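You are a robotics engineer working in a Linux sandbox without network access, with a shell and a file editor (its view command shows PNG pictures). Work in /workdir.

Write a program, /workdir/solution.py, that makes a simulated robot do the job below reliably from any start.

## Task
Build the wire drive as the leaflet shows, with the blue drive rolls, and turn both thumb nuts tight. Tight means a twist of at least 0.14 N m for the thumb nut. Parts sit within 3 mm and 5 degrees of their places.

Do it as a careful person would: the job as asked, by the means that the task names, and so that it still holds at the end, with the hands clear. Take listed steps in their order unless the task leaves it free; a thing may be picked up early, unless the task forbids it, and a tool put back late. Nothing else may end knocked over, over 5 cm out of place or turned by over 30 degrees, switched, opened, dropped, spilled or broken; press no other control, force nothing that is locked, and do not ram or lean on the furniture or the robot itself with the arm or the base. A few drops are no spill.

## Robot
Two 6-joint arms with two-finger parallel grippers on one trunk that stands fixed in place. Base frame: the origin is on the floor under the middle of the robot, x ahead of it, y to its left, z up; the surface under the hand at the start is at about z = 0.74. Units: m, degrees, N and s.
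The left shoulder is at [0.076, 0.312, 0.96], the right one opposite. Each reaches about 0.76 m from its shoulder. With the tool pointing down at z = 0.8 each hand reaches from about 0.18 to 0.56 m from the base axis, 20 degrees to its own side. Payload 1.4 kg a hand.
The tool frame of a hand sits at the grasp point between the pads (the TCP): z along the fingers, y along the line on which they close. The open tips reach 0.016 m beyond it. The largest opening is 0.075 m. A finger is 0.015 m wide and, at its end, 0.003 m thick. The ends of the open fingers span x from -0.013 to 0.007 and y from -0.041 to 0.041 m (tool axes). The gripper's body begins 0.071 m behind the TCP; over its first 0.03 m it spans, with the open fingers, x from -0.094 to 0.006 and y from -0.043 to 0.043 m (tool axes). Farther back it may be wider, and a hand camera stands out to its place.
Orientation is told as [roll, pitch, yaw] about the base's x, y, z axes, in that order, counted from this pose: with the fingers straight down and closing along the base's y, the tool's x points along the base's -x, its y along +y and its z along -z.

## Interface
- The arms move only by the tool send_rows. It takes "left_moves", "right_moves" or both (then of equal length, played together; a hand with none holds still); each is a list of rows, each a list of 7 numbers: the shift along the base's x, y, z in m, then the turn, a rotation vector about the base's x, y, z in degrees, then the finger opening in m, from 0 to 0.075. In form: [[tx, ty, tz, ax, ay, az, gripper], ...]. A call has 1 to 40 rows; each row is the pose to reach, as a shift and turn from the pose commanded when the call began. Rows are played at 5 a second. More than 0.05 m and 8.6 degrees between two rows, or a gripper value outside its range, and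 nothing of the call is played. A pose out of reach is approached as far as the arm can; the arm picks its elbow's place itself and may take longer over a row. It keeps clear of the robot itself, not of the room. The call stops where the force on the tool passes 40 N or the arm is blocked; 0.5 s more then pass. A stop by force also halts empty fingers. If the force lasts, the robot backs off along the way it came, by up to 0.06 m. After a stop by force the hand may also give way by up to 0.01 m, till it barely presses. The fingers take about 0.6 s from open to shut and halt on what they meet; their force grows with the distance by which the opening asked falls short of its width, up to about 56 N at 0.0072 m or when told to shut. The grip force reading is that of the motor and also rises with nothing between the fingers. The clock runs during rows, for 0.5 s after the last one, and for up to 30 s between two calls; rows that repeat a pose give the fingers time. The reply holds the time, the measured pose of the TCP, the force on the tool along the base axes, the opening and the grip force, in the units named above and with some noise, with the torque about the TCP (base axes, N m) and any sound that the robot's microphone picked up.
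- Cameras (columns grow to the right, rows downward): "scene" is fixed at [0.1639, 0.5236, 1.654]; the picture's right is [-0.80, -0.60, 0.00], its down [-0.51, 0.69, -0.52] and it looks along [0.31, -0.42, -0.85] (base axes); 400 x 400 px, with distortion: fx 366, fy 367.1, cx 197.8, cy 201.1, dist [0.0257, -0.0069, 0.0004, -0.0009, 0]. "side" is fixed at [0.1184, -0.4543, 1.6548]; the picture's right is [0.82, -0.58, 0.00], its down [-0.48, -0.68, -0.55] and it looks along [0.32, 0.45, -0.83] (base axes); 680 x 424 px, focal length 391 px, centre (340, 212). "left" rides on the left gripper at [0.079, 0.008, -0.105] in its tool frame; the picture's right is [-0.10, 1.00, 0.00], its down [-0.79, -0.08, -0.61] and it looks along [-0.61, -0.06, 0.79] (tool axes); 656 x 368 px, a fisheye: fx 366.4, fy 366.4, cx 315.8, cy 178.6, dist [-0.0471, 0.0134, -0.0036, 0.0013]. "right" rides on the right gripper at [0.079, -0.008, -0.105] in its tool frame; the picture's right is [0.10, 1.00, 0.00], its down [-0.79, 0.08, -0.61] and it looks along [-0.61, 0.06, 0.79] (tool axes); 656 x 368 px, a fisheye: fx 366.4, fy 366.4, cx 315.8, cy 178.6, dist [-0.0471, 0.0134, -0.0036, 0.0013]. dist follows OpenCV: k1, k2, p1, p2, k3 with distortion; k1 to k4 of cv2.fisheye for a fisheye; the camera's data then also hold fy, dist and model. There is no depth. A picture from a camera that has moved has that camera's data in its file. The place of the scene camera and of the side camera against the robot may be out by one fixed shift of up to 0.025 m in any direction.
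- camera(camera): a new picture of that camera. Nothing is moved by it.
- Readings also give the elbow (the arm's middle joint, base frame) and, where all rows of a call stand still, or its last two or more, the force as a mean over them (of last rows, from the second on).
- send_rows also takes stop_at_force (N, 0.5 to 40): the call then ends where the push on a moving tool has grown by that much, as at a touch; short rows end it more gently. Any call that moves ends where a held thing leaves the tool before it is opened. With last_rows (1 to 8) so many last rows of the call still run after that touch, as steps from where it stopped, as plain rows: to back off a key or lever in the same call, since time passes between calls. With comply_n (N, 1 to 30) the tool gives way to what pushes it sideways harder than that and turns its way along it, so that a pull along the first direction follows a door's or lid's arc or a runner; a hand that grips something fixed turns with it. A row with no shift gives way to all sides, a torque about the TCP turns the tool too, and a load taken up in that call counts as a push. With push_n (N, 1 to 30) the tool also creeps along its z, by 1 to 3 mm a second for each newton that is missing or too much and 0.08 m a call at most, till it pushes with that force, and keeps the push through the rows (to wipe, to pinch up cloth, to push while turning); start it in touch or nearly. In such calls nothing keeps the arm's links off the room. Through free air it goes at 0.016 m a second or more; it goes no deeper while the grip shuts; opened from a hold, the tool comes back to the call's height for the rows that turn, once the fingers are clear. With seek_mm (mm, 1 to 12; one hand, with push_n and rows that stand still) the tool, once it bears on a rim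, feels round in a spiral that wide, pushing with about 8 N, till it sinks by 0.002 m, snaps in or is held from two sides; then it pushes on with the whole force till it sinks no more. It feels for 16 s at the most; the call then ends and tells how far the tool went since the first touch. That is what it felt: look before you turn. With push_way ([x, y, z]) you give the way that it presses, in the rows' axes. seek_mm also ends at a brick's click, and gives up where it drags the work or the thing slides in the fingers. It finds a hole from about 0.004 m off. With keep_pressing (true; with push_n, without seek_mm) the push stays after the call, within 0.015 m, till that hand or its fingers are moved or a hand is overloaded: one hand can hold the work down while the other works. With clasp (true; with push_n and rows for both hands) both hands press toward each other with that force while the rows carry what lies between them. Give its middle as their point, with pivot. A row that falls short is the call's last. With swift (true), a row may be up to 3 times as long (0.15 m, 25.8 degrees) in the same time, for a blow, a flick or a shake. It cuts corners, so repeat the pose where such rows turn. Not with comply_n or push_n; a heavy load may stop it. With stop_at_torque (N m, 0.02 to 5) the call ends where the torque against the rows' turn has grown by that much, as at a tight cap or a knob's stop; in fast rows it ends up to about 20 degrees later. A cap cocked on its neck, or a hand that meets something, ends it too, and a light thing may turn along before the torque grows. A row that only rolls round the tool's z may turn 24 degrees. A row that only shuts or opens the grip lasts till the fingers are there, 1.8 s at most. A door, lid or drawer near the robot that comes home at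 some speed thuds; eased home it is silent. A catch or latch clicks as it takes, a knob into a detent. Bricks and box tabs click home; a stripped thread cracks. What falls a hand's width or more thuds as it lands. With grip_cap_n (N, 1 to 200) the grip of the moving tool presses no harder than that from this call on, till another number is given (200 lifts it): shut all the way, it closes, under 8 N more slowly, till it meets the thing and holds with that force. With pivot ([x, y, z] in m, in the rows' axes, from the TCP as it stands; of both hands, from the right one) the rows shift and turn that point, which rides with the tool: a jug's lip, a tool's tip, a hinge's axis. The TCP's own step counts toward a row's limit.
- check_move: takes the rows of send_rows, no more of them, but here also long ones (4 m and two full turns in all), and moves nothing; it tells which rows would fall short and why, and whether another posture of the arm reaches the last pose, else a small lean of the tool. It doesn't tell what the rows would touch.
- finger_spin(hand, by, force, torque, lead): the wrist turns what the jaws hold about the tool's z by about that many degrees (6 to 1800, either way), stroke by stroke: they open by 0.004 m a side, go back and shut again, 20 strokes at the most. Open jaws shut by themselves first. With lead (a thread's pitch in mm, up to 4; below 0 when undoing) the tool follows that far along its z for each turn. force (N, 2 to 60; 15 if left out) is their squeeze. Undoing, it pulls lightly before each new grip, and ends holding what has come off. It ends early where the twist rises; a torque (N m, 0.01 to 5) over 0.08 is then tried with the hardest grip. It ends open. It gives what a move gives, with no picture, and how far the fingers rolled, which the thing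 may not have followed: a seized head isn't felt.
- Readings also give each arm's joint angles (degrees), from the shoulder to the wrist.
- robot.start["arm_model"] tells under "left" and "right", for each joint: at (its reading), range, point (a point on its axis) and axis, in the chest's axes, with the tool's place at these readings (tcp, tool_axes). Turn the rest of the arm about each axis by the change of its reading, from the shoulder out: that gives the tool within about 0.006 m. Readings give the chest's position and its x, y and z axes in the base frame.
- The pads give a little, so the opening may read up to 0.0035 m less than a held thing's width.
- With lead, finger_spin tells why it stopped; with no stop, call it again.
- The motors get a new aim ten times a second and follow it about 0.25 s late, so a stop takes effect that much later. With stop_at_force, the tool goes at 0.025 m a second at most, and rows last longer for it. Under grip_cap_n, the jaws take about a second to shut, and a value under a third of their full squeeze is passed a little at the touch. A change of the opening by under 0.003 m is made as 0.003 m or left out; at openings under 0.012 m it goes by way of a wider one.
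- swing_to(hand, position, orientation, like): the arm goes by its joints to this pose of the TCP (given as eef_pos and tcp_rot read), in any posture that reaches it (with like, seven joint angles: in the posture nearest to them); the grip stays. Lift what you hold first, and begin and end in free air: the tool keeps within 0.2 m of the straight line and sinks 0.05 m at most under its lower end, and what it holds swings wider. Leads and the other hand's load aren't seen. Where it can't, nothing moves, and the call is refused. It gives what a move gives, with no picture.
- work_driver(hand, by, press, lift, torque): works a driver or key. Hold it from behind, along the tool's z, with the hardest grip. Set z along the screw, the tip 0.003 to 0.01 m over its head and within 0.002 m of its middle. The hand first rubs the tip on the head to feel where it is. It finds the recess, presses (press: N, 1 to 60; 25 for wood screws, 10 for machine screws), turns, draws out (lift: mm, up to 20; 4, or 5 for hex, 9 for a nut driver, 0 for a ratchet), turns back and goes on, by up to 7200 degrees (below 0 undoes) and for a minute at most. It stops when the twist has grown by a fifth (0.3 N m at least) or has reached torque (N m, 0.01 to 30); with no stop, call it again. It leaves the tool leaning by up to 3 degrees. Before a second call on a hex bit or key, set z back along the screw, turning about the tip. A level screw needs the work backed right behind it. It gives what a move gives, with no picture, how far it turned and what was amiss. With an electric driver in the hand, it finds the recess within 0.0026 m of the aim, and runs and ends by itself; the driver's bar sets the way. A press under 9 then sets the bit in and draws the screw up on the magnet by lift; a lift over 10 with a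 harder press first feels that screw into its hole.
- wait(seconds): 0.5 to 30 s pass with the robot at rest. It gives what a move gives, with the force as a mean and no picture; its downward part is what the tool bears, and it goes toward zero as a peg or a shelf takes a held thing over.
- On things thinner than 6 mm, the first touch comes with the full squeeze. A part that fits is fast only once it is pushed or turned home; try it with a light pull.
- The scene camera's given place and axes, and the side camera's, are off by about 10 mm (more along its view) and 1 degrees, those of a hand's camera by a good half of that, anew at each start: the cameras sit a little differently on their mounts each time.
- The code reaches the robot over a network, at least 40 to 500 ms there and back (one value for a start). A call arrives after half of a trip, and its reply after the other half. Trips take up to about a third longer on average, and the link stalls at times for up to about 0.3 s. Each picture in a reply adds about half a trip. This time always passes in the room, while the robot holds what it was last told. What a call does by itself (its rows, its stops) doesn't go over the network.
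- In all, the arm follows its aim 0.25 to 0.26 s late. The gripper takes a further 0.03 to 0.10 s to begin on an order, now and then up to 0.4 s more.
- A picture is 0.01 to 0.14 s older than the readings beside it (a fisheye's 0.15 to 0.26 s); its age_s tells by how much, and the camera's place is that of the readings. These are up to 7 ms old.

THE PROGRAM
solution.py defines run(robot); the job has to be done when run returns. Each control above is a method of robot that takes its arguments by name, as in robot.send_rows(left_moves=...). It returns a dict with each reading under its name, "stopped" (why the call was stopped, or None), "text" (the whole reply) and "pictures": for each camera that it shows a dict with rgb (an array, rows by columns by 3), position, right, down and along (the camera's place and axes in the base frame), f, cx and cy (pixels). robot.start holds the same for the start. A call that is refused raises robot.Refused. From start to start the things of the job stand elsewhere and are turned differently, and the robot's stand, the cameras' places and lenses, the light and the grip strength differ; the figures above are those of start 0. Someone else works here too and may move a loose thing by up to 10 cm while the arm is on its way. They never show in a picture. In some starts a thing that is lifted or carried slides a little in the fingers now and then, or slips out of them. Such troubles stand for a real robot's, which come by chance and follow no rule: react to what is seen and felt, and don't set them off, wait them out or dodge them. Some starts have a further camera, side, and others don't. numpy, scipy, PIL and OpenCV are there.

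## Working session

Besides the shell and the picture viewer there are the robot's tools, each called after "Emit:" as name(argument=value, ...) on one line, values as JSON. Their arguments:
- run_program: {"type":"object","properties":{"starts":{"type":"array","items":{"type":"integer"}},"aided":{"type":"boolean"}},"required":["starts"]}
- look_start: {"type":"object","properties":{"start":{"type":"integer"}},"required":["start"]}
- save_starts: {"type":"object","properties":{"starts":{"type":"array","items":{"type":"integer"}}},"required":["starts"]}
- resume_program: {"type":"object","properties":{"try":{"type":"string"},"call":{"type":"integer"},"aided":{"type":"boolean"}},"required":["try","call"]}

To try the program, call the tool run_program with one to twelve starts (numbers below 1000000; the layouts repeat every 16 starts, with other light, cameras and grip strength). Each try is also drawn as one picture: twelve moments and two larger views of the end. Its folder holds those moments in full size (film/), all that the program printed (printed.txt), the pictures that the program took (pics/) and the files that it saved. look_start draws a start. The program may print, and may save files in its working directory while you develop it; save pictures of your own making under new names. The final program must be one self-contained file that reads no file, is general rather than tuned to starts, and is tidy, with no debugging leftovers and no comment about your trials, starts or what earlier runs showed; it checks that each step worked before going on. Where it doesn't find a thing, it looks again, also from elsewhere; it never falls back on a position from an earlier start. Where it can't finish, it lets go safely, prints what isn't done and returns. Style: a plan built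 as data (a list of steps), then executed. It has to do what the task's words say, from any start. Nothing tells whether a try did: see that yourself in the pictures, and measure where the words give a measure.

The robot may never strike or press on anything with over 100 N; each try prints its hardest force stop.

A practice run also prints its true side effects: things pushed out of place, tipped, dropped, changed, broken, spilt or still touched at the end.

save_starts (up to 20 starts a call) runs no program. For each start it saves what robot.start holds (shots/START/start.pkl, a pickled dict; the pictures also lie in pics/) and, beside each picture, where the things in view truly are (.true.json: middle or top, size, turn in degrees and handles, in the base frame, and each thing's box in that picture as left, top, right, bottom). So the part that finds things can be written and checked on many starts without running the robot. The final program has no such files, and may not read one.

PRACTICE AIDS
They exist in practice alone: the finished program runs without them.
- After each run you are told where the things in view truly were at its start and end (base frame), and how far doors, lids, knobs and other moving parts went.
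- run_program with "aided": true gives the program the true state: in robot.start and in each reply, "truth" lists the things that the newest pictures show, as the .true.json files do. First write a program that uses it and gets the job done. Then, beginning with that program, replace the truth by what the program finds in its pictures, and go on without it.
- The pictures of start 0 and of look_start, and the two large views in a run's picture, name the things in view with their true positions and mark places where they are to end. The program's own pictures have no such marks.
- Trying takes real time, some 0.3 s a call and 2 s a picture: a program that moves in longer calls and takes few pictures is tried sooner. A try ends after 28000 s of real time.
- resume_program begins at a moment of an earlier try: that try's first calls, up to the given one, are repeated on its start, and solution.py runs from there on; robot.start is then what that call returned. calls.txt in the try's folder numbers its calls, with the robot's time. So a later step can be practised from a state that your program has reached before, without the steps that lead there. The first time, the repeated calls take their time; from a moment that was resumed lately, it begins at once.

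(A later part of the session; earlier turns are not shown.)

View /workdir/v/a.png

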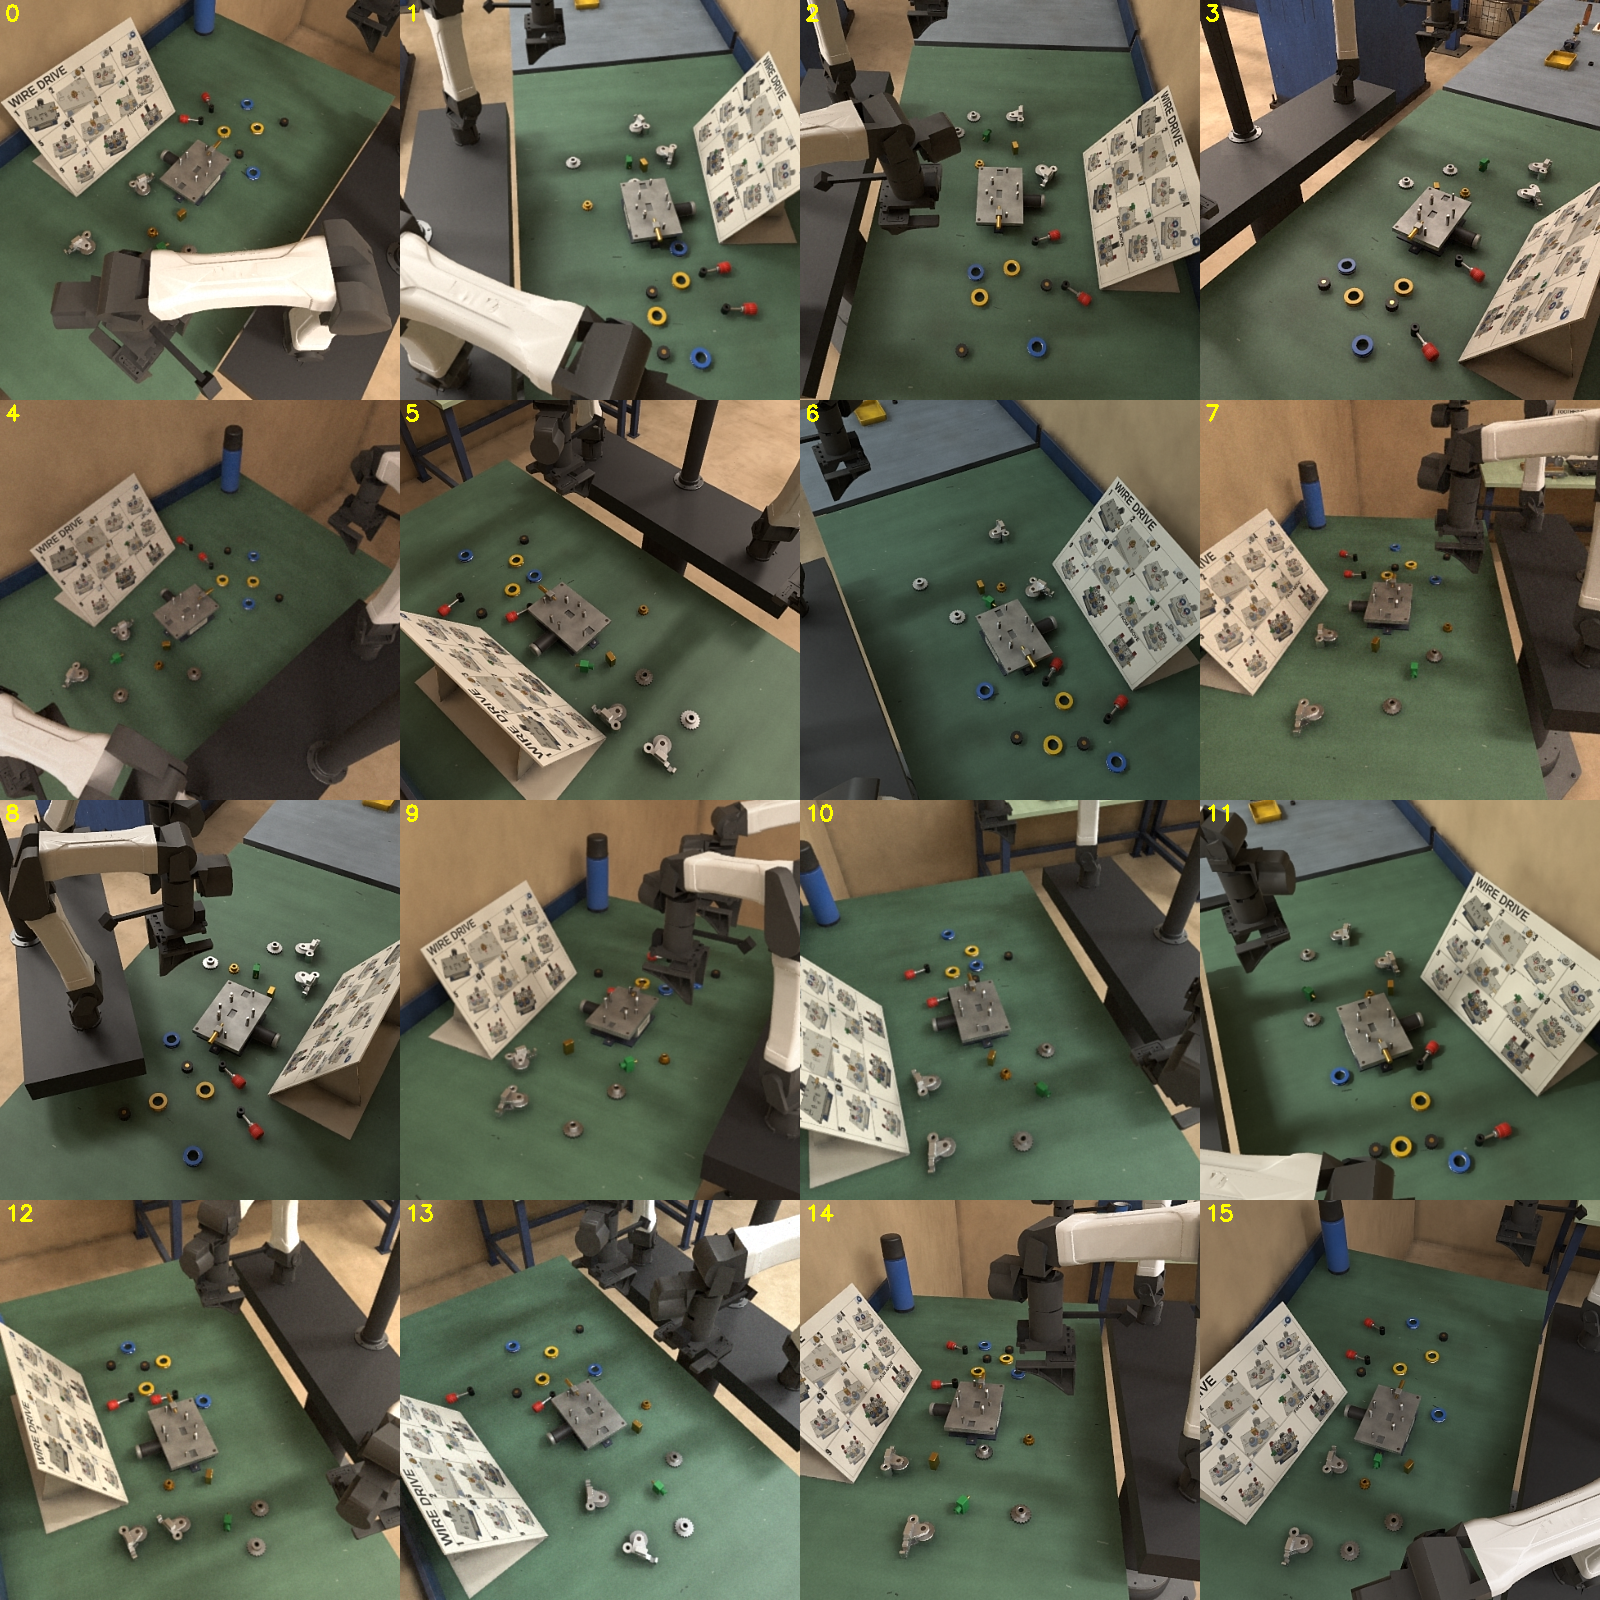

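View /workdir/v/b.png

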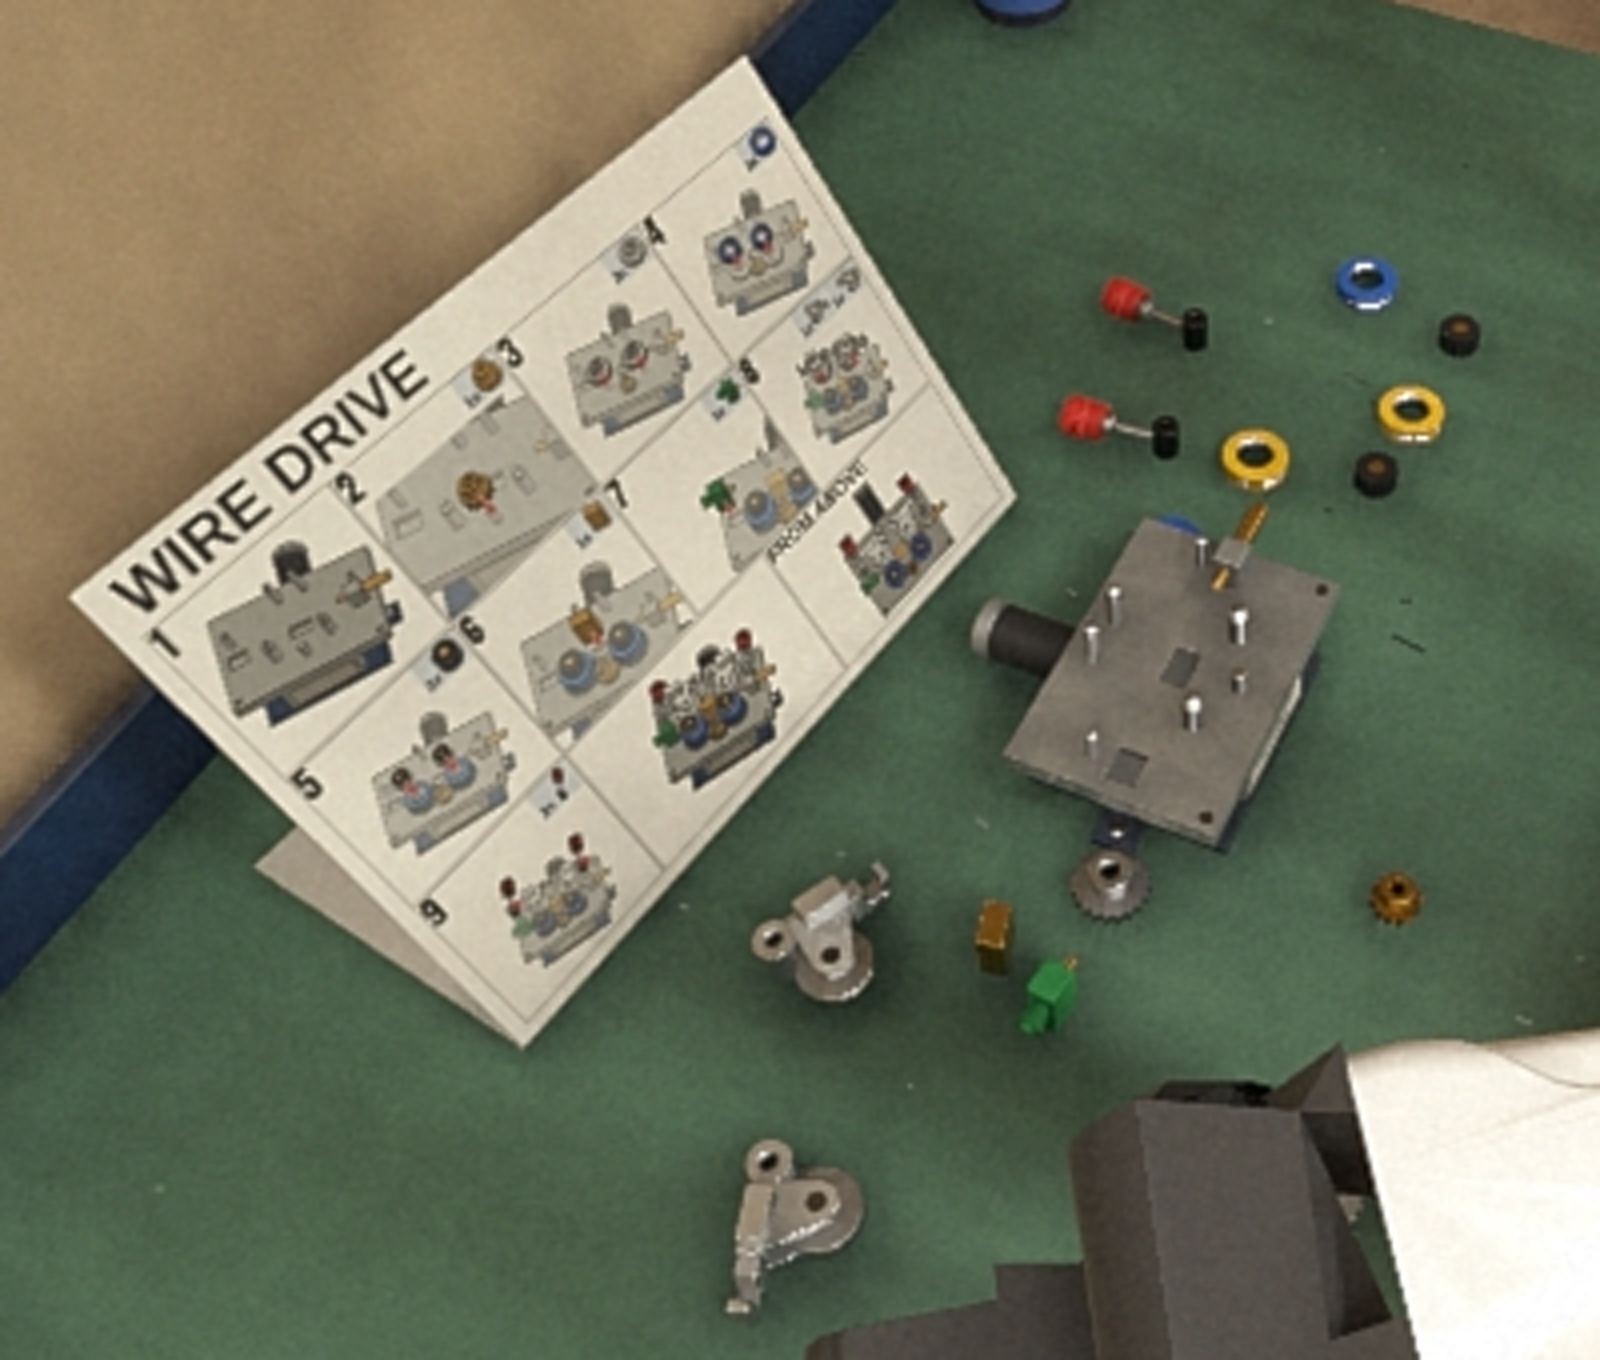

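```bash
cd /workdir; mkdir -p dev; cat > dev/geo.py <<'E'
import numpy as np, cv2, json
from scipy.spatial.transform import Rotation as Rot
def load(path):
    p=json.load(open(path+'.json'))
    for k in ('position','right','down','along','dist'):
        if k in p: p[k]=np.array(p[k],float)
    p['rgb']=cv2.imread(path+'.png')[:,:,::-1].copy()
    return p
def camR(p):
    R=np.array([p['right'],p['down'],p['along']],float).T
    u,_,v=np.linalg.svd(R); return u@v
def projc(p,X):
    X=np.atleast_2d(X); f=p['f']; fy=p.get('fy',f); d=p.get('dist')
    if p.get('model')=='fisheye':
        r=np.hypot(X[:,0],X[:,1])+1e-12; t=np.arctan2(r,X[:,2]); t2=t*t
        s=t*(1+t2*(d[0]+t2*(d[1]+t2*(d[2]+t2*d[3]))))/r
        x,y=X[:,0]*s,X[:,1]*s
    else:
        x,y=X[:,0]/X[:,2],X[:,1]/X[:,2]
        if d is not None:
            r2=x*x+y*y; k=1+r2*(d[0]+r2*(d[1]+r2*d[4]))
            x,y=x*k+2*d[2]*x*y+d[3]*(r2+2*x*x), y*k+d[2]*(r2+2*y*y)+2*d[3]*x*y
    return np.stack([f*x+p['cx'],fy*y+p['cy']],1)
def proj(p,X):
    return projc(p,(np.atleast_2d(X)-p['position'])@camR(p))
def raysc(p,uv):
    uv=np.atleast_2d(uv).astype(float); f=p['f']; fy=p.get('fy',f); d=p.get('dist')
    x,y=(uv[:,0]-p['cx'])/f,(uv[:,1]-p['cy'])/fy
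    if p.get('model')=='fisheye':
        td=np.hypot(x,y)+1e-12; t=td.copy()
        for _ in range(10):
            t2=t*t; t=td/(1+t2*(d[0]+t2*(d[1]+t2*(d[2]+t2*d[3]))))
        s=np.sin(t)/td; return np.stack([x*s,y*s,np.cos(t)],1)
    if d is not None:
        x0,y0=x.copy(),y.copy()
        for _ in range(8):
            r2=x*x+y*y; k=1+r2*(d[0]+r2*(d[1]+r2*d[4]))
            x,y=(x0-2*d[2]*x*y-d[3]*(r2+2*x*x))/k,(y0-d[2]*(r2+2*y*y)-2*d[3]*x*y)/k
    v=np.stack([x,y,np.ones_like(x)],1); return v/np.linalg.norm(v,axis=1)[:,None]
def rays(p,uv): return raysc(p,uv)@camR(p).T
def onplane(p,uv,z):
    r=rays(p,uv); return p['position']+r*((z-p['position'][2])/r[:,2])[:,None]
def tri(obs):
    A=np.zeros((3,3));b=np.zeros(3)
    for p,uv in obs:
        r=rays(p,uv)[0];M=np.eye(3)-np.outer(r,r);A+=M;b+=M@p['position']
    return np.linalg.solve(A,b)
E
cat > /tmp/t.py <<'E'
import sys; sys.path.insert(0,'/workdir/dev')
from geo import *
a=load('/workdir/shots/1/pics/000_side'); b=load('/workdir/shots/1/pics/000_scene')
f=lambda u,v:(40+u/4,60+v/4)
print('leaflet foot L',onplane(a,f(525,1045),0.74),'R',onplane(a,f(1015,497),0.74))
print(tri([(a,f(745,57)),(b,(400,130))]))
print(tri([(a,f(70,597)),(b,(367,54))]))
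print('plate',tri([(a,f(1340,585)),(b,(228,243))]),tri([(a,f(1222,843)),(b,(220,180))]),tri([(a,f(1005,757)),(b,(270,178))]),tri([(a,f(1146,518)),(b,(281,240))]))
E
python3 /tmp/t.py
```

```text
leaflet foot L [[0.74926453 0.35826374 0.74      ]] R [[ 0.69203262 -0.06554993  0.74      ]]
[ 0.7903539  -0.02497718  1.06546178]
[0.9022971  0.33556893 0.9969478 ]
plate [ 0.46646909 -0.05468822  0.77812141] [0.46948375 0.13267992 0.78870581] [0.60259351 0.12605214 0.77927961] [ 0.59492633 -0.06043711  0.76983427]
```

```bash
cd /workdir; cat > solution.py <<'E'
import numpy as np, time, os, sys
from scipy.spatial.transform import Rotation as Rot
R0=np.diag([-1.,1,-1])
def rpy2R(e): return Rot.from_euler('xyz',e,degrees=True).as_matrix()@R0
def R2rpy(R): return Rot.from_matrix(R@R0).as_euler('xyz',degrees=True)
class Arm:
    def __init__(s,robot,name):
        s.r=robot;s.n=name;s.p=np.array(robot.start[name+'_eef_pos']);s.R=rpy2R(robot.start[name+'_tcp_rot']);s.g=0.075
    def go(s,p,e,g=None,hold=2,**kw):
        R=rpy2R(e);p=np.array(p,float);g=s.g if g is None else g
        rv=Rot.from_matrix(R@s.R.T).as_rotvec(degrees=True);d=p-s.p
        n=int(max(1,np.ceil(np.linalg.norm(d)/0.03),np.ceil(np.linalg.norm(rv)/7)))
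        rows=[[*(d*k/n),*(rv*k/n),g] for k in range(1,n+1)]; rows+=[rows[-1]]*hold
        t=time.time()
        o=s.r.send_rows(**{s.n+'_moves':[[float(x) for x in r] for r in rows]},**kw)
        s.p,s.R,s.g=p,R,g
        print(s.n,'cmd',p,e,'got',o[s.n+'_eef_pos'],o[s.n+'_tcp_rot'],o['stopped'],list(o['pictures']),o[s.n+'_contact_force'],o['time_s'],round(time.time()-t,2))
        return o
def run(robot):
    print(os.getcwd(),os.listdir('.'),os.path.exists('/workdir/dev'),sys.version,os.cpu_count())
    print([a for a in dir(robot) if not a.startswith('_')])
    L=Arm(robot,'left');Rr=Arm(robot,'right')
    o=L.go([0.45,0.3,0.98],[0,-25,0]); print(o['text']); print(o.keys())
    for z,x in ((0.96,0.72),(0.88,0.68),(0.84,0.66)):
        for y in (0.28,0.2,0.12,0.04):
            o=L.go([x,y,z],[0,-25,-8])
            if 'left' not in o['pictures']: o=robot.camera(camera='left')
        L.go([x-0.03,0.28,z],[0,-25,-8])
    print(o['text'])
E
```

```text
(no output)
```

Emit:
run_program(starts=[1])

```text
start 1: the program ran to its end; ended at 42 s after 28 calls; force stops 0; side effects: none; picture: runs/003_start1/film.png
truly, at the start (base frame, m): small gear middle [0.353, 0.11, 0.749], turned -75.0 degrees; large gear middle [0.493, 0.162, 0.75], turned -62.0 degrees; drive roll middle [0.557, -0.055, 0.746], turned -105.0 degrees; left-hand pressure arm middle [0.543, 0.388, 0.761], turned -70.0 degrees; tensioner middle [0.622, -0.127, 0.752], turned -85.0 degrees; large gear middle [0.333, 0.271, 0.75], turned -79.0 degrees; drive roll middle [0.531, -0.315, 0.746], turned -105.0 degrees; right-hand pressure arm middle [0.599, 0.252, 0.761], turned -116.0 degrees; tensioner middle [0.644, -0.227, 0.752], turned -98.0 degrees; middle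 wire guide middle [0.529, 0.22, 0.757], turned -75.0 degrees; inlet guide middle [0.49, 0.236, 0.757], turned -96.0 degrees; thumb nut middle [0.465, -0.158, 0.747], turned -84.0 degrees; thumb nut middle [0.458, -0.293, 0.747], turned -90.0 degrees; drive roll middle [0.463, -0.215, 0.746], turned -90.0 degrees
truly, at the end (base frame, m): small gear middle [0.353, 0.11, 0.749], turned -75.0 degrees; large gear middle [0.493, 0.162, 0.75], turned -62.0 degrees; drive roll middle [0.557, -0.055, 0.746], turned -105.0 degrees; left-hand pressure arm middle [0.543, 0.388, 0.761], turned -70.0 degrees; tensioner middle [0.622, -0.127, 0.752], turned -85.0 degrees; large gear middle [0.333, 0.271, 0.75], turned -79.0 degrees; drive roll middle [0.531, -0.315, 0.746], turned -105.0 degrees; right-hand pressure arm middle [0.599, 0.252, 0.761], turned -116.0 degrees; tensioner middle [0.644, -0.227, 0.752], turned -98.0 degrees; middle wire guide middle [0.529, 0.22, 0.757], turned -75.0 degrees; inlet guide middle [0.49, 0.236, 0.757], turned -96.0 degrees; thumb nut middle [0.465, -0.158, 0.747], turned -84.0 degrees; thumb nut middle [0.458, -0.293, 0.747], turned -90.0 degrees; drive roll middle [0.463, -0.215, 0.746], turned -90.0 degrees; leaflet middle [0.784, 0.14, 0.873], turned -98.0 degrees
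_elbow: [0.0991, -0.323, 1.2229]
left joints allow a turn about the tool's z of: [120.0, -120.0]
chest position: [-0.0, 0.0, 0.9601]
chest axes: [[1.0, 0.0, 0.0], [0.0, 1.0, 0.0], [0.0, 0.0, 1.0]]
dict_keys(['stopped', 'text', 'time_s', 'left_eef_pos', 'left_tcp_rot', 'left_contact_force', 'left_mean force', 'left_moment', 'left_opening', 'left_gripper_force', 'left_joint angles', 'left_elbow', 'right_eef_pos', 'right_tcp_rot', 'right_contact_force', 'right_mean force', 'right_moment', 'right_opening', 'right_gripper_force', 'right_joint angles', 'right_elbow', "left joints allow a turn about the tool's z of", 'chest position', 'chest axes', 'pictures'])
left cmd [0.72 0.28 0.96] [0, -25, -8] got [0.5944, 0.291, 0.965] [0.0, -24.3, -3.7] None [] [-1.4, 0.1, 0.4] 5.4 1.68
left cmd [0.72 0.2  0.96] [0, -25, -8] got [0.5923, 0.2519, 0.963] [-0.2, -24.1, -4.7] None [] [1.2, -0.4, -0.8] 7.4 0.97
left cmd [0.72 0.12 0.96] [0, -25, -8] got [0.5919, 0.235, 0.9594] [0.1, -23.9, -4.7] None [] [0.0, -0.2, 0.2] 9.3 1.28
left cmd [0.72 0.04 0.96] [0, -25, -8] got [0.5908, 0.217, 0.9607] [0.1, -24.4, -4.8] None [] [0.6, 0.2, 0.1] 11.1 0.9
left cmd [0.69 0.28 0.96] [0, -25, -8] got [0.5625, 0.4545, 0.9695] [0.5, -26.1, -4.3] None [] [-2.7, -0.9, -0.7] 15.0 2.17
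left cmd [0.68 0.28 0.88] [0, -25, -8] got [0.552, 0.453, 0.8774] [-0.3, -24.3, -4.1] None [] [2.7, 0.5, -0.1] 17.1 1.2
left cmd [0.68 0.2  0.88] [0, -25, -8] got [0.5501, 0.3745, 0.8799] [-0.5, -24.6, -4.8] None [] [1.7, -0.6, 1.6] 19.7 1.18
left cmd [0.68 0.12 0.88] [0, -25, -8] got [0.5508, 0.2947, 0.8796] [-0.2, -24.5, -4.8] None [] [0.6, 0.4, 0.0] 22.4 1.49
left cmd [0.68 0.04 0.88] [0, -25, -8] got [0.5529, 0.2154, 0.8917] [-0.2, -26.3, -4.8] None [] [-2.0, 0.9, 0.3] 24.9 1.47
left cmd [0.65 0.28 0.88] [0, -25, -8] got [0.5221, 0.4551, 0.8904] [0.6, -26.2, -4.3] None [] [-1.7, -1.0, 0.4] 28.8 2.29
left cmd [0.66 0.28 0.84] [0, -25, -8] got [0.5336, 0.4576, 0.8554] [0.7, -26.3, -4.5] None [] [-0.5, -0.2, 0.1] 30.6 1.5
left cmd [0.66 0.2  0.84] [0, -25, -8] got [0.5317, 0.3753, 0.8416] [-0.4, -24.8, -4.8] None [] [1.0, 1.0, -0.7] 33.2 1.35
left cmd [0.66 0.12 0.84] [0, -25, -8] got [0.5305, 0.2946, 0.8395] [-0.2, -24.5, -4.8] None [] [0.4, -0.4, -0.4] 35.8 1.36
left cmd [0.66 0.04 0.84] [0, -25, -8] got [0.5327, 0.2147, 0.8499] [-0.2, -26.1, -4.8] None [] [-0.6, 0.4, 0.1] 38.5 1.63
left cmd [0.63 0.28 0.84] [0, -25, -8] got [0.5036, 0.4546, 0.8501] [0.6, -26.2, -4.3] None [] [-2.0, -0.6, -0.2] 42.2 2.08
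taken
```

```bash
cd /workdir; ls runs/003_start1 runs/003_start1/*/; cat runs/003_start1/printed.txt | head -60; cat runs/003_start1/calls.txt | cut -c1-300 | head -40
```

```text
runs/003_start1:
calls.txt
film
film.png
pics
printed.txt
solution.py

runs/003_start1/film/:
00_0s.png
01_5s.png
02_5s.png
03_11s.png
04_17s.png
05_22s.png
06_22s.png
07_29s.png
08_36s.png
09_42s.png
10_42s.png
11_42s.png

runs/003_start1/pics/:
000_left.json
000_left.png
000_right.json
000_right.png
000_scene.json
000_scene.png
000_side.json
000_side.png
004_left.json
004_left.png
006_left.json
006_left.png
008_left.json
008_left.png
011_left.json
011_left.png
015_left.json
015_left.png
017_left.json
017_left.png
020_left.json
020_left.png
022_left.json
022_left.png
026_left.json
026_left.png
028_left.json
028_left.png
031_left.json
031_left.png
033_left.json
033_left.png
/workdir/runs/003_start1 ['.link', 'solution.py', 'printed.txt', 'pics'] True 3.13.15 (main, Aug  5 2026, 12:25:43) [GCC 15.3.0] 2
['Refused', 'start']
left cmd [0.45 0.3  0.98] [0, -25, 0] got [0.4454, 0.3006, 0.9803] [-0.2, -24.6, 0.0] None [] [-1.6, 0.5, -0.4] 3.0 2.05
time_s: 3.0
left_eef_pos: [0.4454, 0.3006, 0.9803]
left_tcp_rot: [-0.2, -24.6, 0.0]
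left_contact_force: [-1.6, 0.5, -0.4]
left_mean force: [-1.84, -0.14, -0.67]
left_moment: [-0.02, 0.01, -0.03]
left_opening: 0.0751
left_gripper_force: 0.0
left_joint angles: [-0.2, 11.6, 0.0, 92.4, 51.3, 89.7, -0.2]
left_elbow: [0.1328, 0.3001, 1.2189]
right_eef_pos: [0.2711, -0.4529, 1.0197]
right_tcp_rot: [-0.9, -0.1, -0.3]
right_contact_force: [-0.2, -0.7, 0.0]
right_mean force: [0.04, -0.06, -0.08]
right_moment: [-0.01, -0.01, 0.01]
right_opening: 0.0751
right_gripper_force: 0.1
right_joint angles: [-30.6, 5.6, 0.0, 89.6, 84.2, 90.7, -30.3]
right_elbow: [0.0991, -0.323, 1.2229]
left joints allow a turn about the tool's z of: [120.0, -120.0]
chest position: [-0.0, 0.0, 0.9601]
chest axes: [[1.0, 0.0, 0.0], [0.0, 1.0, 0.0], [0.0, 0.0, 1.0]]
dict_keys(['stopped', 'text', 'time_s', 'left_eef_pos', 'left_tcp_rot', 'left_contact_force', 'left_mean force', 'left_moment', 'left_opening', 'left_gripper_force', 'left_joint angles', 'left_elbow', 'right_eef_pos', 'right_tcp_rot', 'right_contact_force', 'right_mean force', 'right_moment', 'right_opening', 'right_gripper_force', 'right_joint angles', 'right_elbow', "left joints allow a turn about the tool's z of", 'chest position', 'chest axes', 'pictures'])
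left cmd [0.72 0.28 0.96] [0, -25, -8] got [0.5944, 0.291, 0.965] [0.0, -24.3, -3.7] None [] [-1.4, 0.1, 0.4] 5.4 1.68
left cmd [0.72 0.2  0.96] [0, -25, -8] got [0.5923, 0.2519, 0.963] [-0.2, -24.1, -4.7] None [] [1.2, -0.4, -0.8] 7.4 0.97
left cmd [0.72 0.12 0.96] [0, -25, -8] got [0.5919, 0.235, 0.9594] [0.1, -23.9, -4.7] None [] [0.0, -0.2, 0.2] 9.3 1.28
left cmd [0.72 0.04 0.96] [0, -25, -8] got [0.5908, 0.217, 0.9607] [0.1, -24.4, -4.8] None [] [0.6, 0.2, 0.1] 11.1 0.9
left cmd [0.69 0.28 0.96] [0, -25, -8] got [0.5625, 0.4545, 0.9695] [0.5, -26.1, -4.3] None [] [-2.7, -0.9, -0.7] 15.0 2.17
left cmd [0.68 0.28 0.88] [0, -25, -8] got [0.552, 0.453, 0.8774] [-0.3, -24.3, -4.1] None [] [2.7, 0.5, -0.1] 17.1 1.2
left cmd [0.68 0.2  0.88] [0, -25, -8] got [0.5501, 0.3745, 0.8799] [-0.5, -24.6, -4.8] None [] [1.7, -0.6, 1.6] 19.7 1.18
left cmd [0.68 0.12 0.88] [0, -25, -8] got [0.5508, 0.2947, 0.8796] [-0.2, -24.5, -4.8] None [] [0.6, 0.4, 0.0] 22.4 1.49
left cmd [0.68 0.04 0.88] [0, -25, -8] got [0.5529, 0.2154, 0.8917] [-0.2, -26.3, -4.8] None [] [-2.0, 0.9, 0.3] 24.9 1.47
left cmd [0.65 0.28 0.88] [0, -25, -8] got [0.5221, 0.4551, 0.8904] [0.6, -26.2, -4.3] None [] [-1.7, -1.0, 0.4] 28.8 2.29
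left cmd [0.66 0.28 0.84] [0, -25, -8] got [0.5336, 0.4576, 0.8554] [0.7, -26.3, -4.5] None [] [-0.5, -0.2, 0.1] 30.6 1.5
left cmd [0.66 0.2  0.84] [0, -25, -8] got [0.5317, 0.3753, 0.8416] [-0.4, -24.8, -4.8] None [] [1.0, 1.0, -0.7] 33.2 1.35
left cmd [0.66 0.12 0.84] [0, -25, -8] got [0.5305, 0.2946, 0.8395] [-0.2, -24.5, -4.8] None [] [0.4, -0.4, -0.4] 35.8 1.36
left cmd [0.66 0.04 0.84] [0, -25, -8] got [0.5327, 0.2147, 0.8499] [-0.2, -26.1, -4.8] None [] [-0.6, 0.4, 0.1] 38.5 1.63
left cmd [0.63 0.28 0.84] [0, -25, -8] got [0.5036, 0.4546, 0.8501] [0.6, -26.2, -4.3] None [] [-2.0, -0.6, -0.2] 42.2 2.08
taken
1 3.0 s send_rows
2 5.4 s send_rows
3 5.8 s camera
4 7.4 s send_rows
5 7.8 s camera
6 9.3 s send_rows
7 9.8 s camera
8 11.1 s send_rows
9 11.6 s camera
10 15.0 s send_rows
11 17.1 s send_rows
12 17.5 s camera
13 19.7 s send_rows
14 20.2 s camera
15 22.4 s send_rows
16 22.8 s camera
17 24.9 s send_rows
18 25.4 s camera
19 28.8 s send_rows
20 30.6 s send_rows
21 31.0 s camera
22 33.2 s send_rows
23 33.6 s camera
24 35.8 s send_rows
25 36.2 s camera
26 38.5 s send_rows
27 38.9 s camera
28 42.2 s send_rows
```

View /workdir/runs/003_start1/film.png

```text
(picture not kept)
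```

```bash
cd /workdir; cat > dev/kin.py <<'E'
import numpy as np
from scipy.spatial.transform import Rotation as Rot
R0=np.diag([-1.,1,-1])
def rpy2R(e): return Rot.from_euler('xyz',e,degrees=True).as_matrix()@R0
def R2rpy(R): return Rot.from_matrix(R@R0).as_euler('xyz',degrees=True)
def rot(v):
    t=np.linalg.norm(v)
    if t<1e-12: return np.eye(3)
    k=v/t;K=np.array([[0,-k[2],k[1]],[k[2],0,-k[0]],[-k[1],k[0],0]])
    return np.eye(3)+np.sin(t)*K+(1-np.cos(t))*K@K
class Kin:
    def __init__(s,start,n):
        m=start['arm_model'][n];s.at=np.array(m['at']);s.rng=np.array(m['range'])
        C=np.array(start['chest axes']).T;c=np.array(start['chest position'])
        s.pt=np.array(m['point'])@C.T+c;s.ax=np.array(m['axis'])@C.T
        s.tcp=C@np.array(m['tcp'])+c;s.R=C@np.array(m['tool_axes']).T
    def fk(s,q):
        R=np.eye(3);t=np.zeros(3);P=[];A=[]
        for i in range(7):
            P.append(R@s.pt[i]+t);A.append(R@s.ax[i])
            r=rot(s.ax[i]*np.radians(q[i]-s.at[i]))
            t=t+R@(s.pt[i]-r@s.pt[i]);R=R@r
        return R@s.tcp+t,R@s.R,np.array(P),np.array(A)
    def ik(s,p,R,q=None):
        q=s.at.copy() if q is None else np.array(q,float)
        for it in range(60):
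            p1,R1,P,A=s.fk(q)
            e=np.r_[p-p1,0.2*Rot.from_matrix(R@R1.T).as_rotvec()]
            if np.linalg.norm(e)<1e-5: break
            J=np.vstack([np.cross(A,p1-P).T,0.2*A.T])
            dq=np.degrees(np.linalg.solve(J.T@J+1e-5*np.eye(7),J.T@e))
            dq*=min(1,20/np.abs(dq).max());q=np.clip(q+dq,s.rng[:,0],s.rng[:,1])
        return q,np.linalg.norm(e)
E
cat > /tmp/t.py <<'E'
import sys,pickle; sys.path.insert(0,'/workdir/dev')
from kin import *
np.set_printoptions(precision=3,suppress=True,linewidth=150)
d=pickle.load(open('/workdir/shots/1/start.pkl','rb'))
K=Kin(d,'left')
print(K.fk([-0.2, 11.6, 0.0, 92.4, 51.3, 89.7, -0.2]))
print(K.fk([0,0,0,90,0,90,0]))
print(K.ik(np.array([0.5944, 0.291, 0.965]),rpy2R([0.0, -24.3, -3.7])))
for z in (0.755,0.8,0.85,0.9,0.96):
  for pitch in (10,0,-10,-20,-30,-45,-60):
    out=[];q=None
    for x in np.arange(0.2,0.9,0.005):
        q1,e=K.ik(np.array([x,0.3,z]),rpy2R([0,pitch,0]),q)
        if e<1e-4: out.append((x,q1));q=q1
    print(z,pitch,round(out[0][0],3),round(out[-1][0],3),out[-1][1]) if out else print(z,pitch,None)
E
python3 /tmp/t.py
```

```text
(array([0.446, 0.301, 0.981]), array([[-0.909,  0.002,  0.418],
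       [ 0.   ,  1.   , -0.004],
       [-0.418, -0.003, -0.908]]), array([[0.06 , 0.3  , 0.919],
       [0.08 , 0.3  , 0.96 ],
       [0.08 , 0.3  , 0.96 ],
       [0.133, 0.3  , 1.219],
       [0.385, 0.301, 1.218],
       [0.452, 0.301, 1.167],
       [0.431, 0.301, 1.118]]), array([[ 0.   ,  0.   , -1.   ],
       [-0.004,  1.   ,  0.   ],
       [ 0.   ,  0.   ,  0.   ],
       [-0.004,  1.   , -0.   ],
       [-0.004,  1.   , -0.   ],
       [ 0.909,  0.003,  0.418],
       [-0.418,  0.004,  0.908]]))
(array([0.565, 0.3  , 1.24 ]), array([[-0.,  0.,  1.],
       [-0.,  1., -0.],
       [-1., -0.,  0.]]), array([[0.06 , 0.3  , 0.919],
       [0.08 , 0.3  , 0.96 ],
       [0.08 , 0.3  , 0.96 ],
       [0.08 , 0.3  , 1.224],
       [0.325, 0.3  , 1.284],
       [0.399, 0.3  , 1.324],
       [0.434, 0.3  , 1.284]]), array([[ 0.,  0., -1.],
       [-0.,  1.,  0.],
       [ 0.,  0.,  0.],
       [-0.,  1.,  0.],
       [-0.,  1.,  0.],
       [ 0.,  0.,  1.],
       [-1.,  0., -0.]]))
(array([ 0.816, 60.462,  0.   , 16.969, 78.294, 88.817, -2.634]), np.float64(4.7742749870968686e-06))
0.755 10 0.2 0.51 [ 0.004 84.568  0.    19.439 85.99  90.004 -0.001]
0.755 0 0.2 0.55 [ 0.004 82.544  0.    21.002 76.451 90.005 -0.001]
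0.755 -10 0.2 0.59 [ 0.004 79.457  0.    26.374 64.167 90.005 -0.001]
0.755 -20 0.2 0.635 [ 0.004 82.873  0.    20.206 56.919 90.005 -0.001]
0.755 -30 0.245 0.675 [ 0.004 81.541  0.    25.361 43.096 90.006 -0.002]
0.755 -45 0.305 0.735 [ 0.004 90.449  0.    13.765 30.782 90.006 -0.002]
0.755 -60 0.38 0.78 [ 0.004 93.812  0.    16.613  9.573 90.006 -0.002]
0.8 10 0.2 0.5 [ 0.004 73.331  0.    31.979 84.688 90.004 -0.001]
0.8 0 0.2 0.545 [ 0.004 77.631  0.    20.75  81.617 90.005 -0.001]
0.8 -10 0.2 0.585 [ 0.004 74.857  0.    25.444 69.697 90.005 -0.001]
0.8 -20 0.2 0.63 [ 0.004 78.071  0.    19.73  62.196 90.005 -0.001]
0.8 -30 0.215 0.67 [ 0.004 75.673  0.    27.023 47.302 90.006 -0.002]
0.8 -45 0.295 0.73 [ 0.004 79.026  0.    26.849 29.123 90.006 -0.002]
0.8 -60 0.355 0.78 [ 0.004 84.932  0.    24.548 10.518 90.006 -0.002]
0.85 10 0.2 0.485 [ 0.004 64.277  0.    38.501 87.22  90.004 -0.001]
0.85 0 0.2 0.53 [ 0.004 67.149  0.    30.312 82.537 90.005 -0.001]
0.85 -10 0.2 0.575 [ 0.004 70.166  0.    23.406 76.425 90.005 -0.001]
0.85 -20 0.2 0.62 [ 0.004 73.639  0.    17.204 69.154 90.005 -0.001]
0.85 -30 0.2 0.66 [ 0.004 69.473  0.    28.041 52.484 90.006 -0.002]
0.85 -45 0.2 0.725 [ 0.004 75.002  0.    23.613 36.383 90.006 -0.002]
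0.85 -60 0.34 0.78 [ 0.004 83.914  0.    15.256 20.828 90.006 -0.002]
0.9 10 0.2 0.455 [ 0.005 51.944  0.    50.415 87.639 90.004 -0.001]
0.9 0 0.2 0.51 [ 0.004 58.621  0.    35.386 85.991 90.005 -0.001]
0.9 -10 0.2 0.56 [ 0.004 66.324  0.    19.382 84.291 90.005 -0.001]
0.9 -20 0.2 0.6 [ 0.004 62.261  0.    28.233 69.504 90.005 -0.001]
0.9 -30 0.2 0.645 [ 0.004 63.447  0.    28.417 58.134 90.006 -0.002]
0.9 -45 0.2 0.715 [ 0.004 71.987  0.    18.176 44.836 90.006 -0.002]
0.9 -60 0.24 0.77 [ 0.004 73.117  0.    25.752 21.13  90.006 -0.002]
0.96 10 0.2 0.39 [ 0.005 32.768  0.    69.422 87.808 90.004 -0.001]
0.96 0 0.2 0.465 [ 0.005 43.413  0.    49.281 87.305 90.005 -0.001]
0.96 -10 0.2 0.525 [ 0.004 51.941  0.    32.983 85.074 90.005 -0.001]
0.96 -20 0.2 0.575 [ 0.004 56.885  0.    24.375 78.737 90.005 -0.001]
0.96 -30 0.2 0.62 [ 0.004 56.574  0.    27.594 65.83  90.006 -0.001]
0.96 -45 0.2 0.69 [ 0.004 59.965  0.    27.966 47.068 90.006 -0.002]
0.96 -60 0.21 0.755 [ 0.004 66.722  0.    24.712 28.565 90.006 -0.002]
```

```bash
cd /workdir; cat > dev/mont.py <<'E'
import sys,cv2,numpy as np
# usage: mont.py out cols scale rot files...
out,cols,sc,rot=sys.argv[1],int(sys.argv[2]),float(sys.argv[3]),int(sys.argv[4])
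ims=[]
for f in sys.argv[5:]:
    im=cv2.imread(f)
    if rot: im=im[::-1,::-1].copy()
    im=cv2.resize(im,None,fx=sc,fy=sc,interpolation=cv2.INTER_CUBIC if sc>1 else cv2.INTER_AREA)
    cv2.putText(im,f.split('/')[-1][:-4],(4,14),0,0.45,(0,255,255),1);ims.append(im)
h=max(i.shape[0] for i in ims);w=max(i.shape[1] for i in ims)
ims=[np.pad(i,((0,h-i.shape[0]),(0,w-i.shape[1]),(0,0))) for i in ims]
while len(ims)%cols: ims.append(np.zeros_like(ims[0]))
cv2.imwrite(out,np.vstack([np.hstack(ims[i:i+cols]) for i in range(0,len(ims),cols)]))
E
python3 dev/mont.py v/a.png 2 1 1 runs/003_start1/pics/0{04,11,17,22,28,33}_left.png
```

```text
(no output)
```

View /workdir/v/a.png

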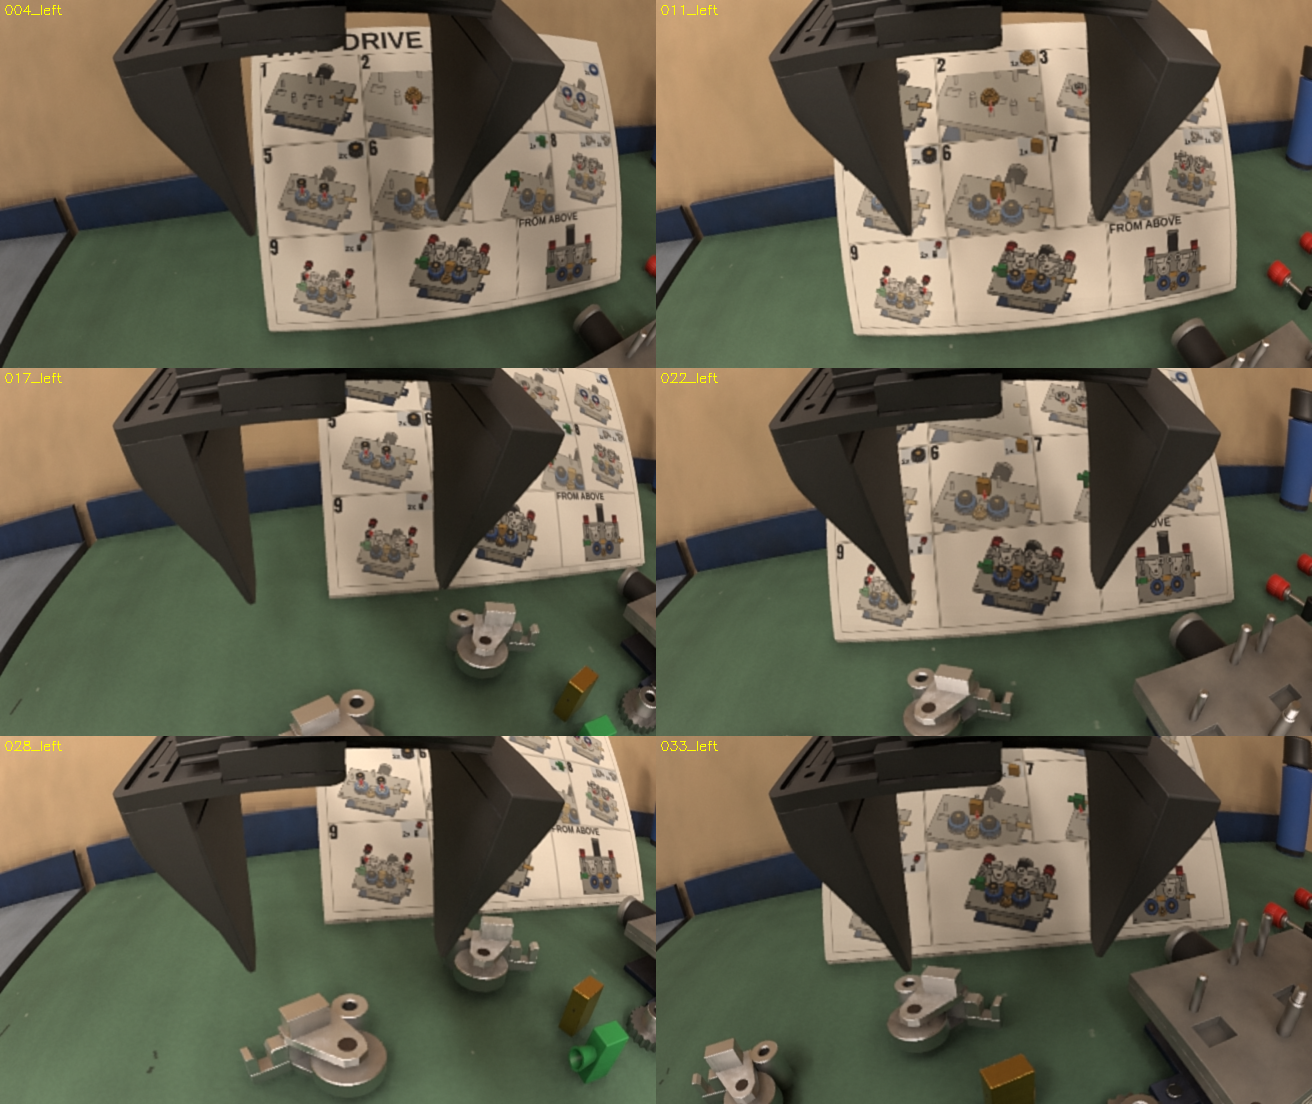

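```bash
cd /workdir; cat > dev/ex.py <<'E'
import numpy as np, time
from kin import *
np.set_printoptions(precision=4,suppress=True,linewidth=160)
def Rz(a): return rot(np.array([0,0,np.radians(a)]))
def Ry(a): return rot(np.array([0,np.radians(a),0]))
class Arm:
    def __init__(s,robot,name):
        s.r=robot;s.n=name;s.p=np.array(robot.start[name+'_eef_pos']);s.R=rpy2R(robot.start[name+'_tcp_rot']);s.g=0.075
        s.K=Kin(robot.start,name) if 'arm_model' in robot.start else None;s.q=np.array(robot.start[name+'_joint angles'])
    def ok(s,p,R):
        q,e=s.K.ik(np.array(p),R,s.q);return e<1e-4 and q[3]>28 and abs(q[4])<85 and abs(q[6])<115
    def go(s,p,R,g=None,hold=2,step=0.03,**kw):
        if np.shape(R)==(3,): R=rpy2R(R)
        p=np.array(p,float);g=s.g if g is None else g
        if not s.ok(p,R): print('unreachable',p,R2rpy(R));return None
        rv=Rot.from_matrix(R@s.R.T).as_rotvec(degrees=True);d=p-s.p
        n=int(max(1,np.ceil(np.linalg.norm(d)/step),np.ceil(np.linalg.norm(rv)/7)))
        rows=[[*(d*k/n),*(rv*k/n),g] for k in range(1,n+1)]; rows+=[rows[-1]]*hold
        o=s.r.send_rows(**{s.n+'_moves':[[float(x) for x in r] for r in rows]},**kw)
        s.p,s.R,s.g=p,R,g;s.o=o;s.q=np.array(o[s.n+'_joint angles'])
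        print(s.n,'cmd',p,R2rpy(R).round(1),'err',((np.array(o[s.n+'_eef_pos'])-p)*1000).round(1),o[s.n+'_tcp_rot'],o['stopped'],o[s.n+'_contact_force'],o['time_s'])
        return o
    def pic(s): return s.r.camera(camera=s.n)
E
cat > solution.py <<'E'
import sys; sys.path.insert(0,'/workdir/dev')
from ex import *
def run(robot):
    L=Arm(robot,'left');Rr=Arm(robot,'right')
    L.go([0.5,0.3,0.95],[0,-45,-8])
    c=np.array([0.784,0.14,0.873]);Z=Rz(-8);up=Z@np.array([0.45,0,0.89]);ly=Z@np.array([0,1,0]);n=Z@np.array([-0.89,0,0.45])
    for v,dist,pit in ((0.035,0.075,-55),(-0.02,0.06,-50),(-0.075,0.045,-42)):
        for u in (0.16,0.1,0.05,0,-0.05,-0.1,-0.15):
            for k in range(10):
                p=c+up*v+ly*u+n*(dist+0.01*k)
                if L.ok(p,rpy2R([0,pit,-15])): break
            if L.go(p,[0,pit,-15]): L.pic()
        L.go(c+up*v+ly*0.16+n*0.12,[0,pit,-15])
E
```

```text
(no output)
```

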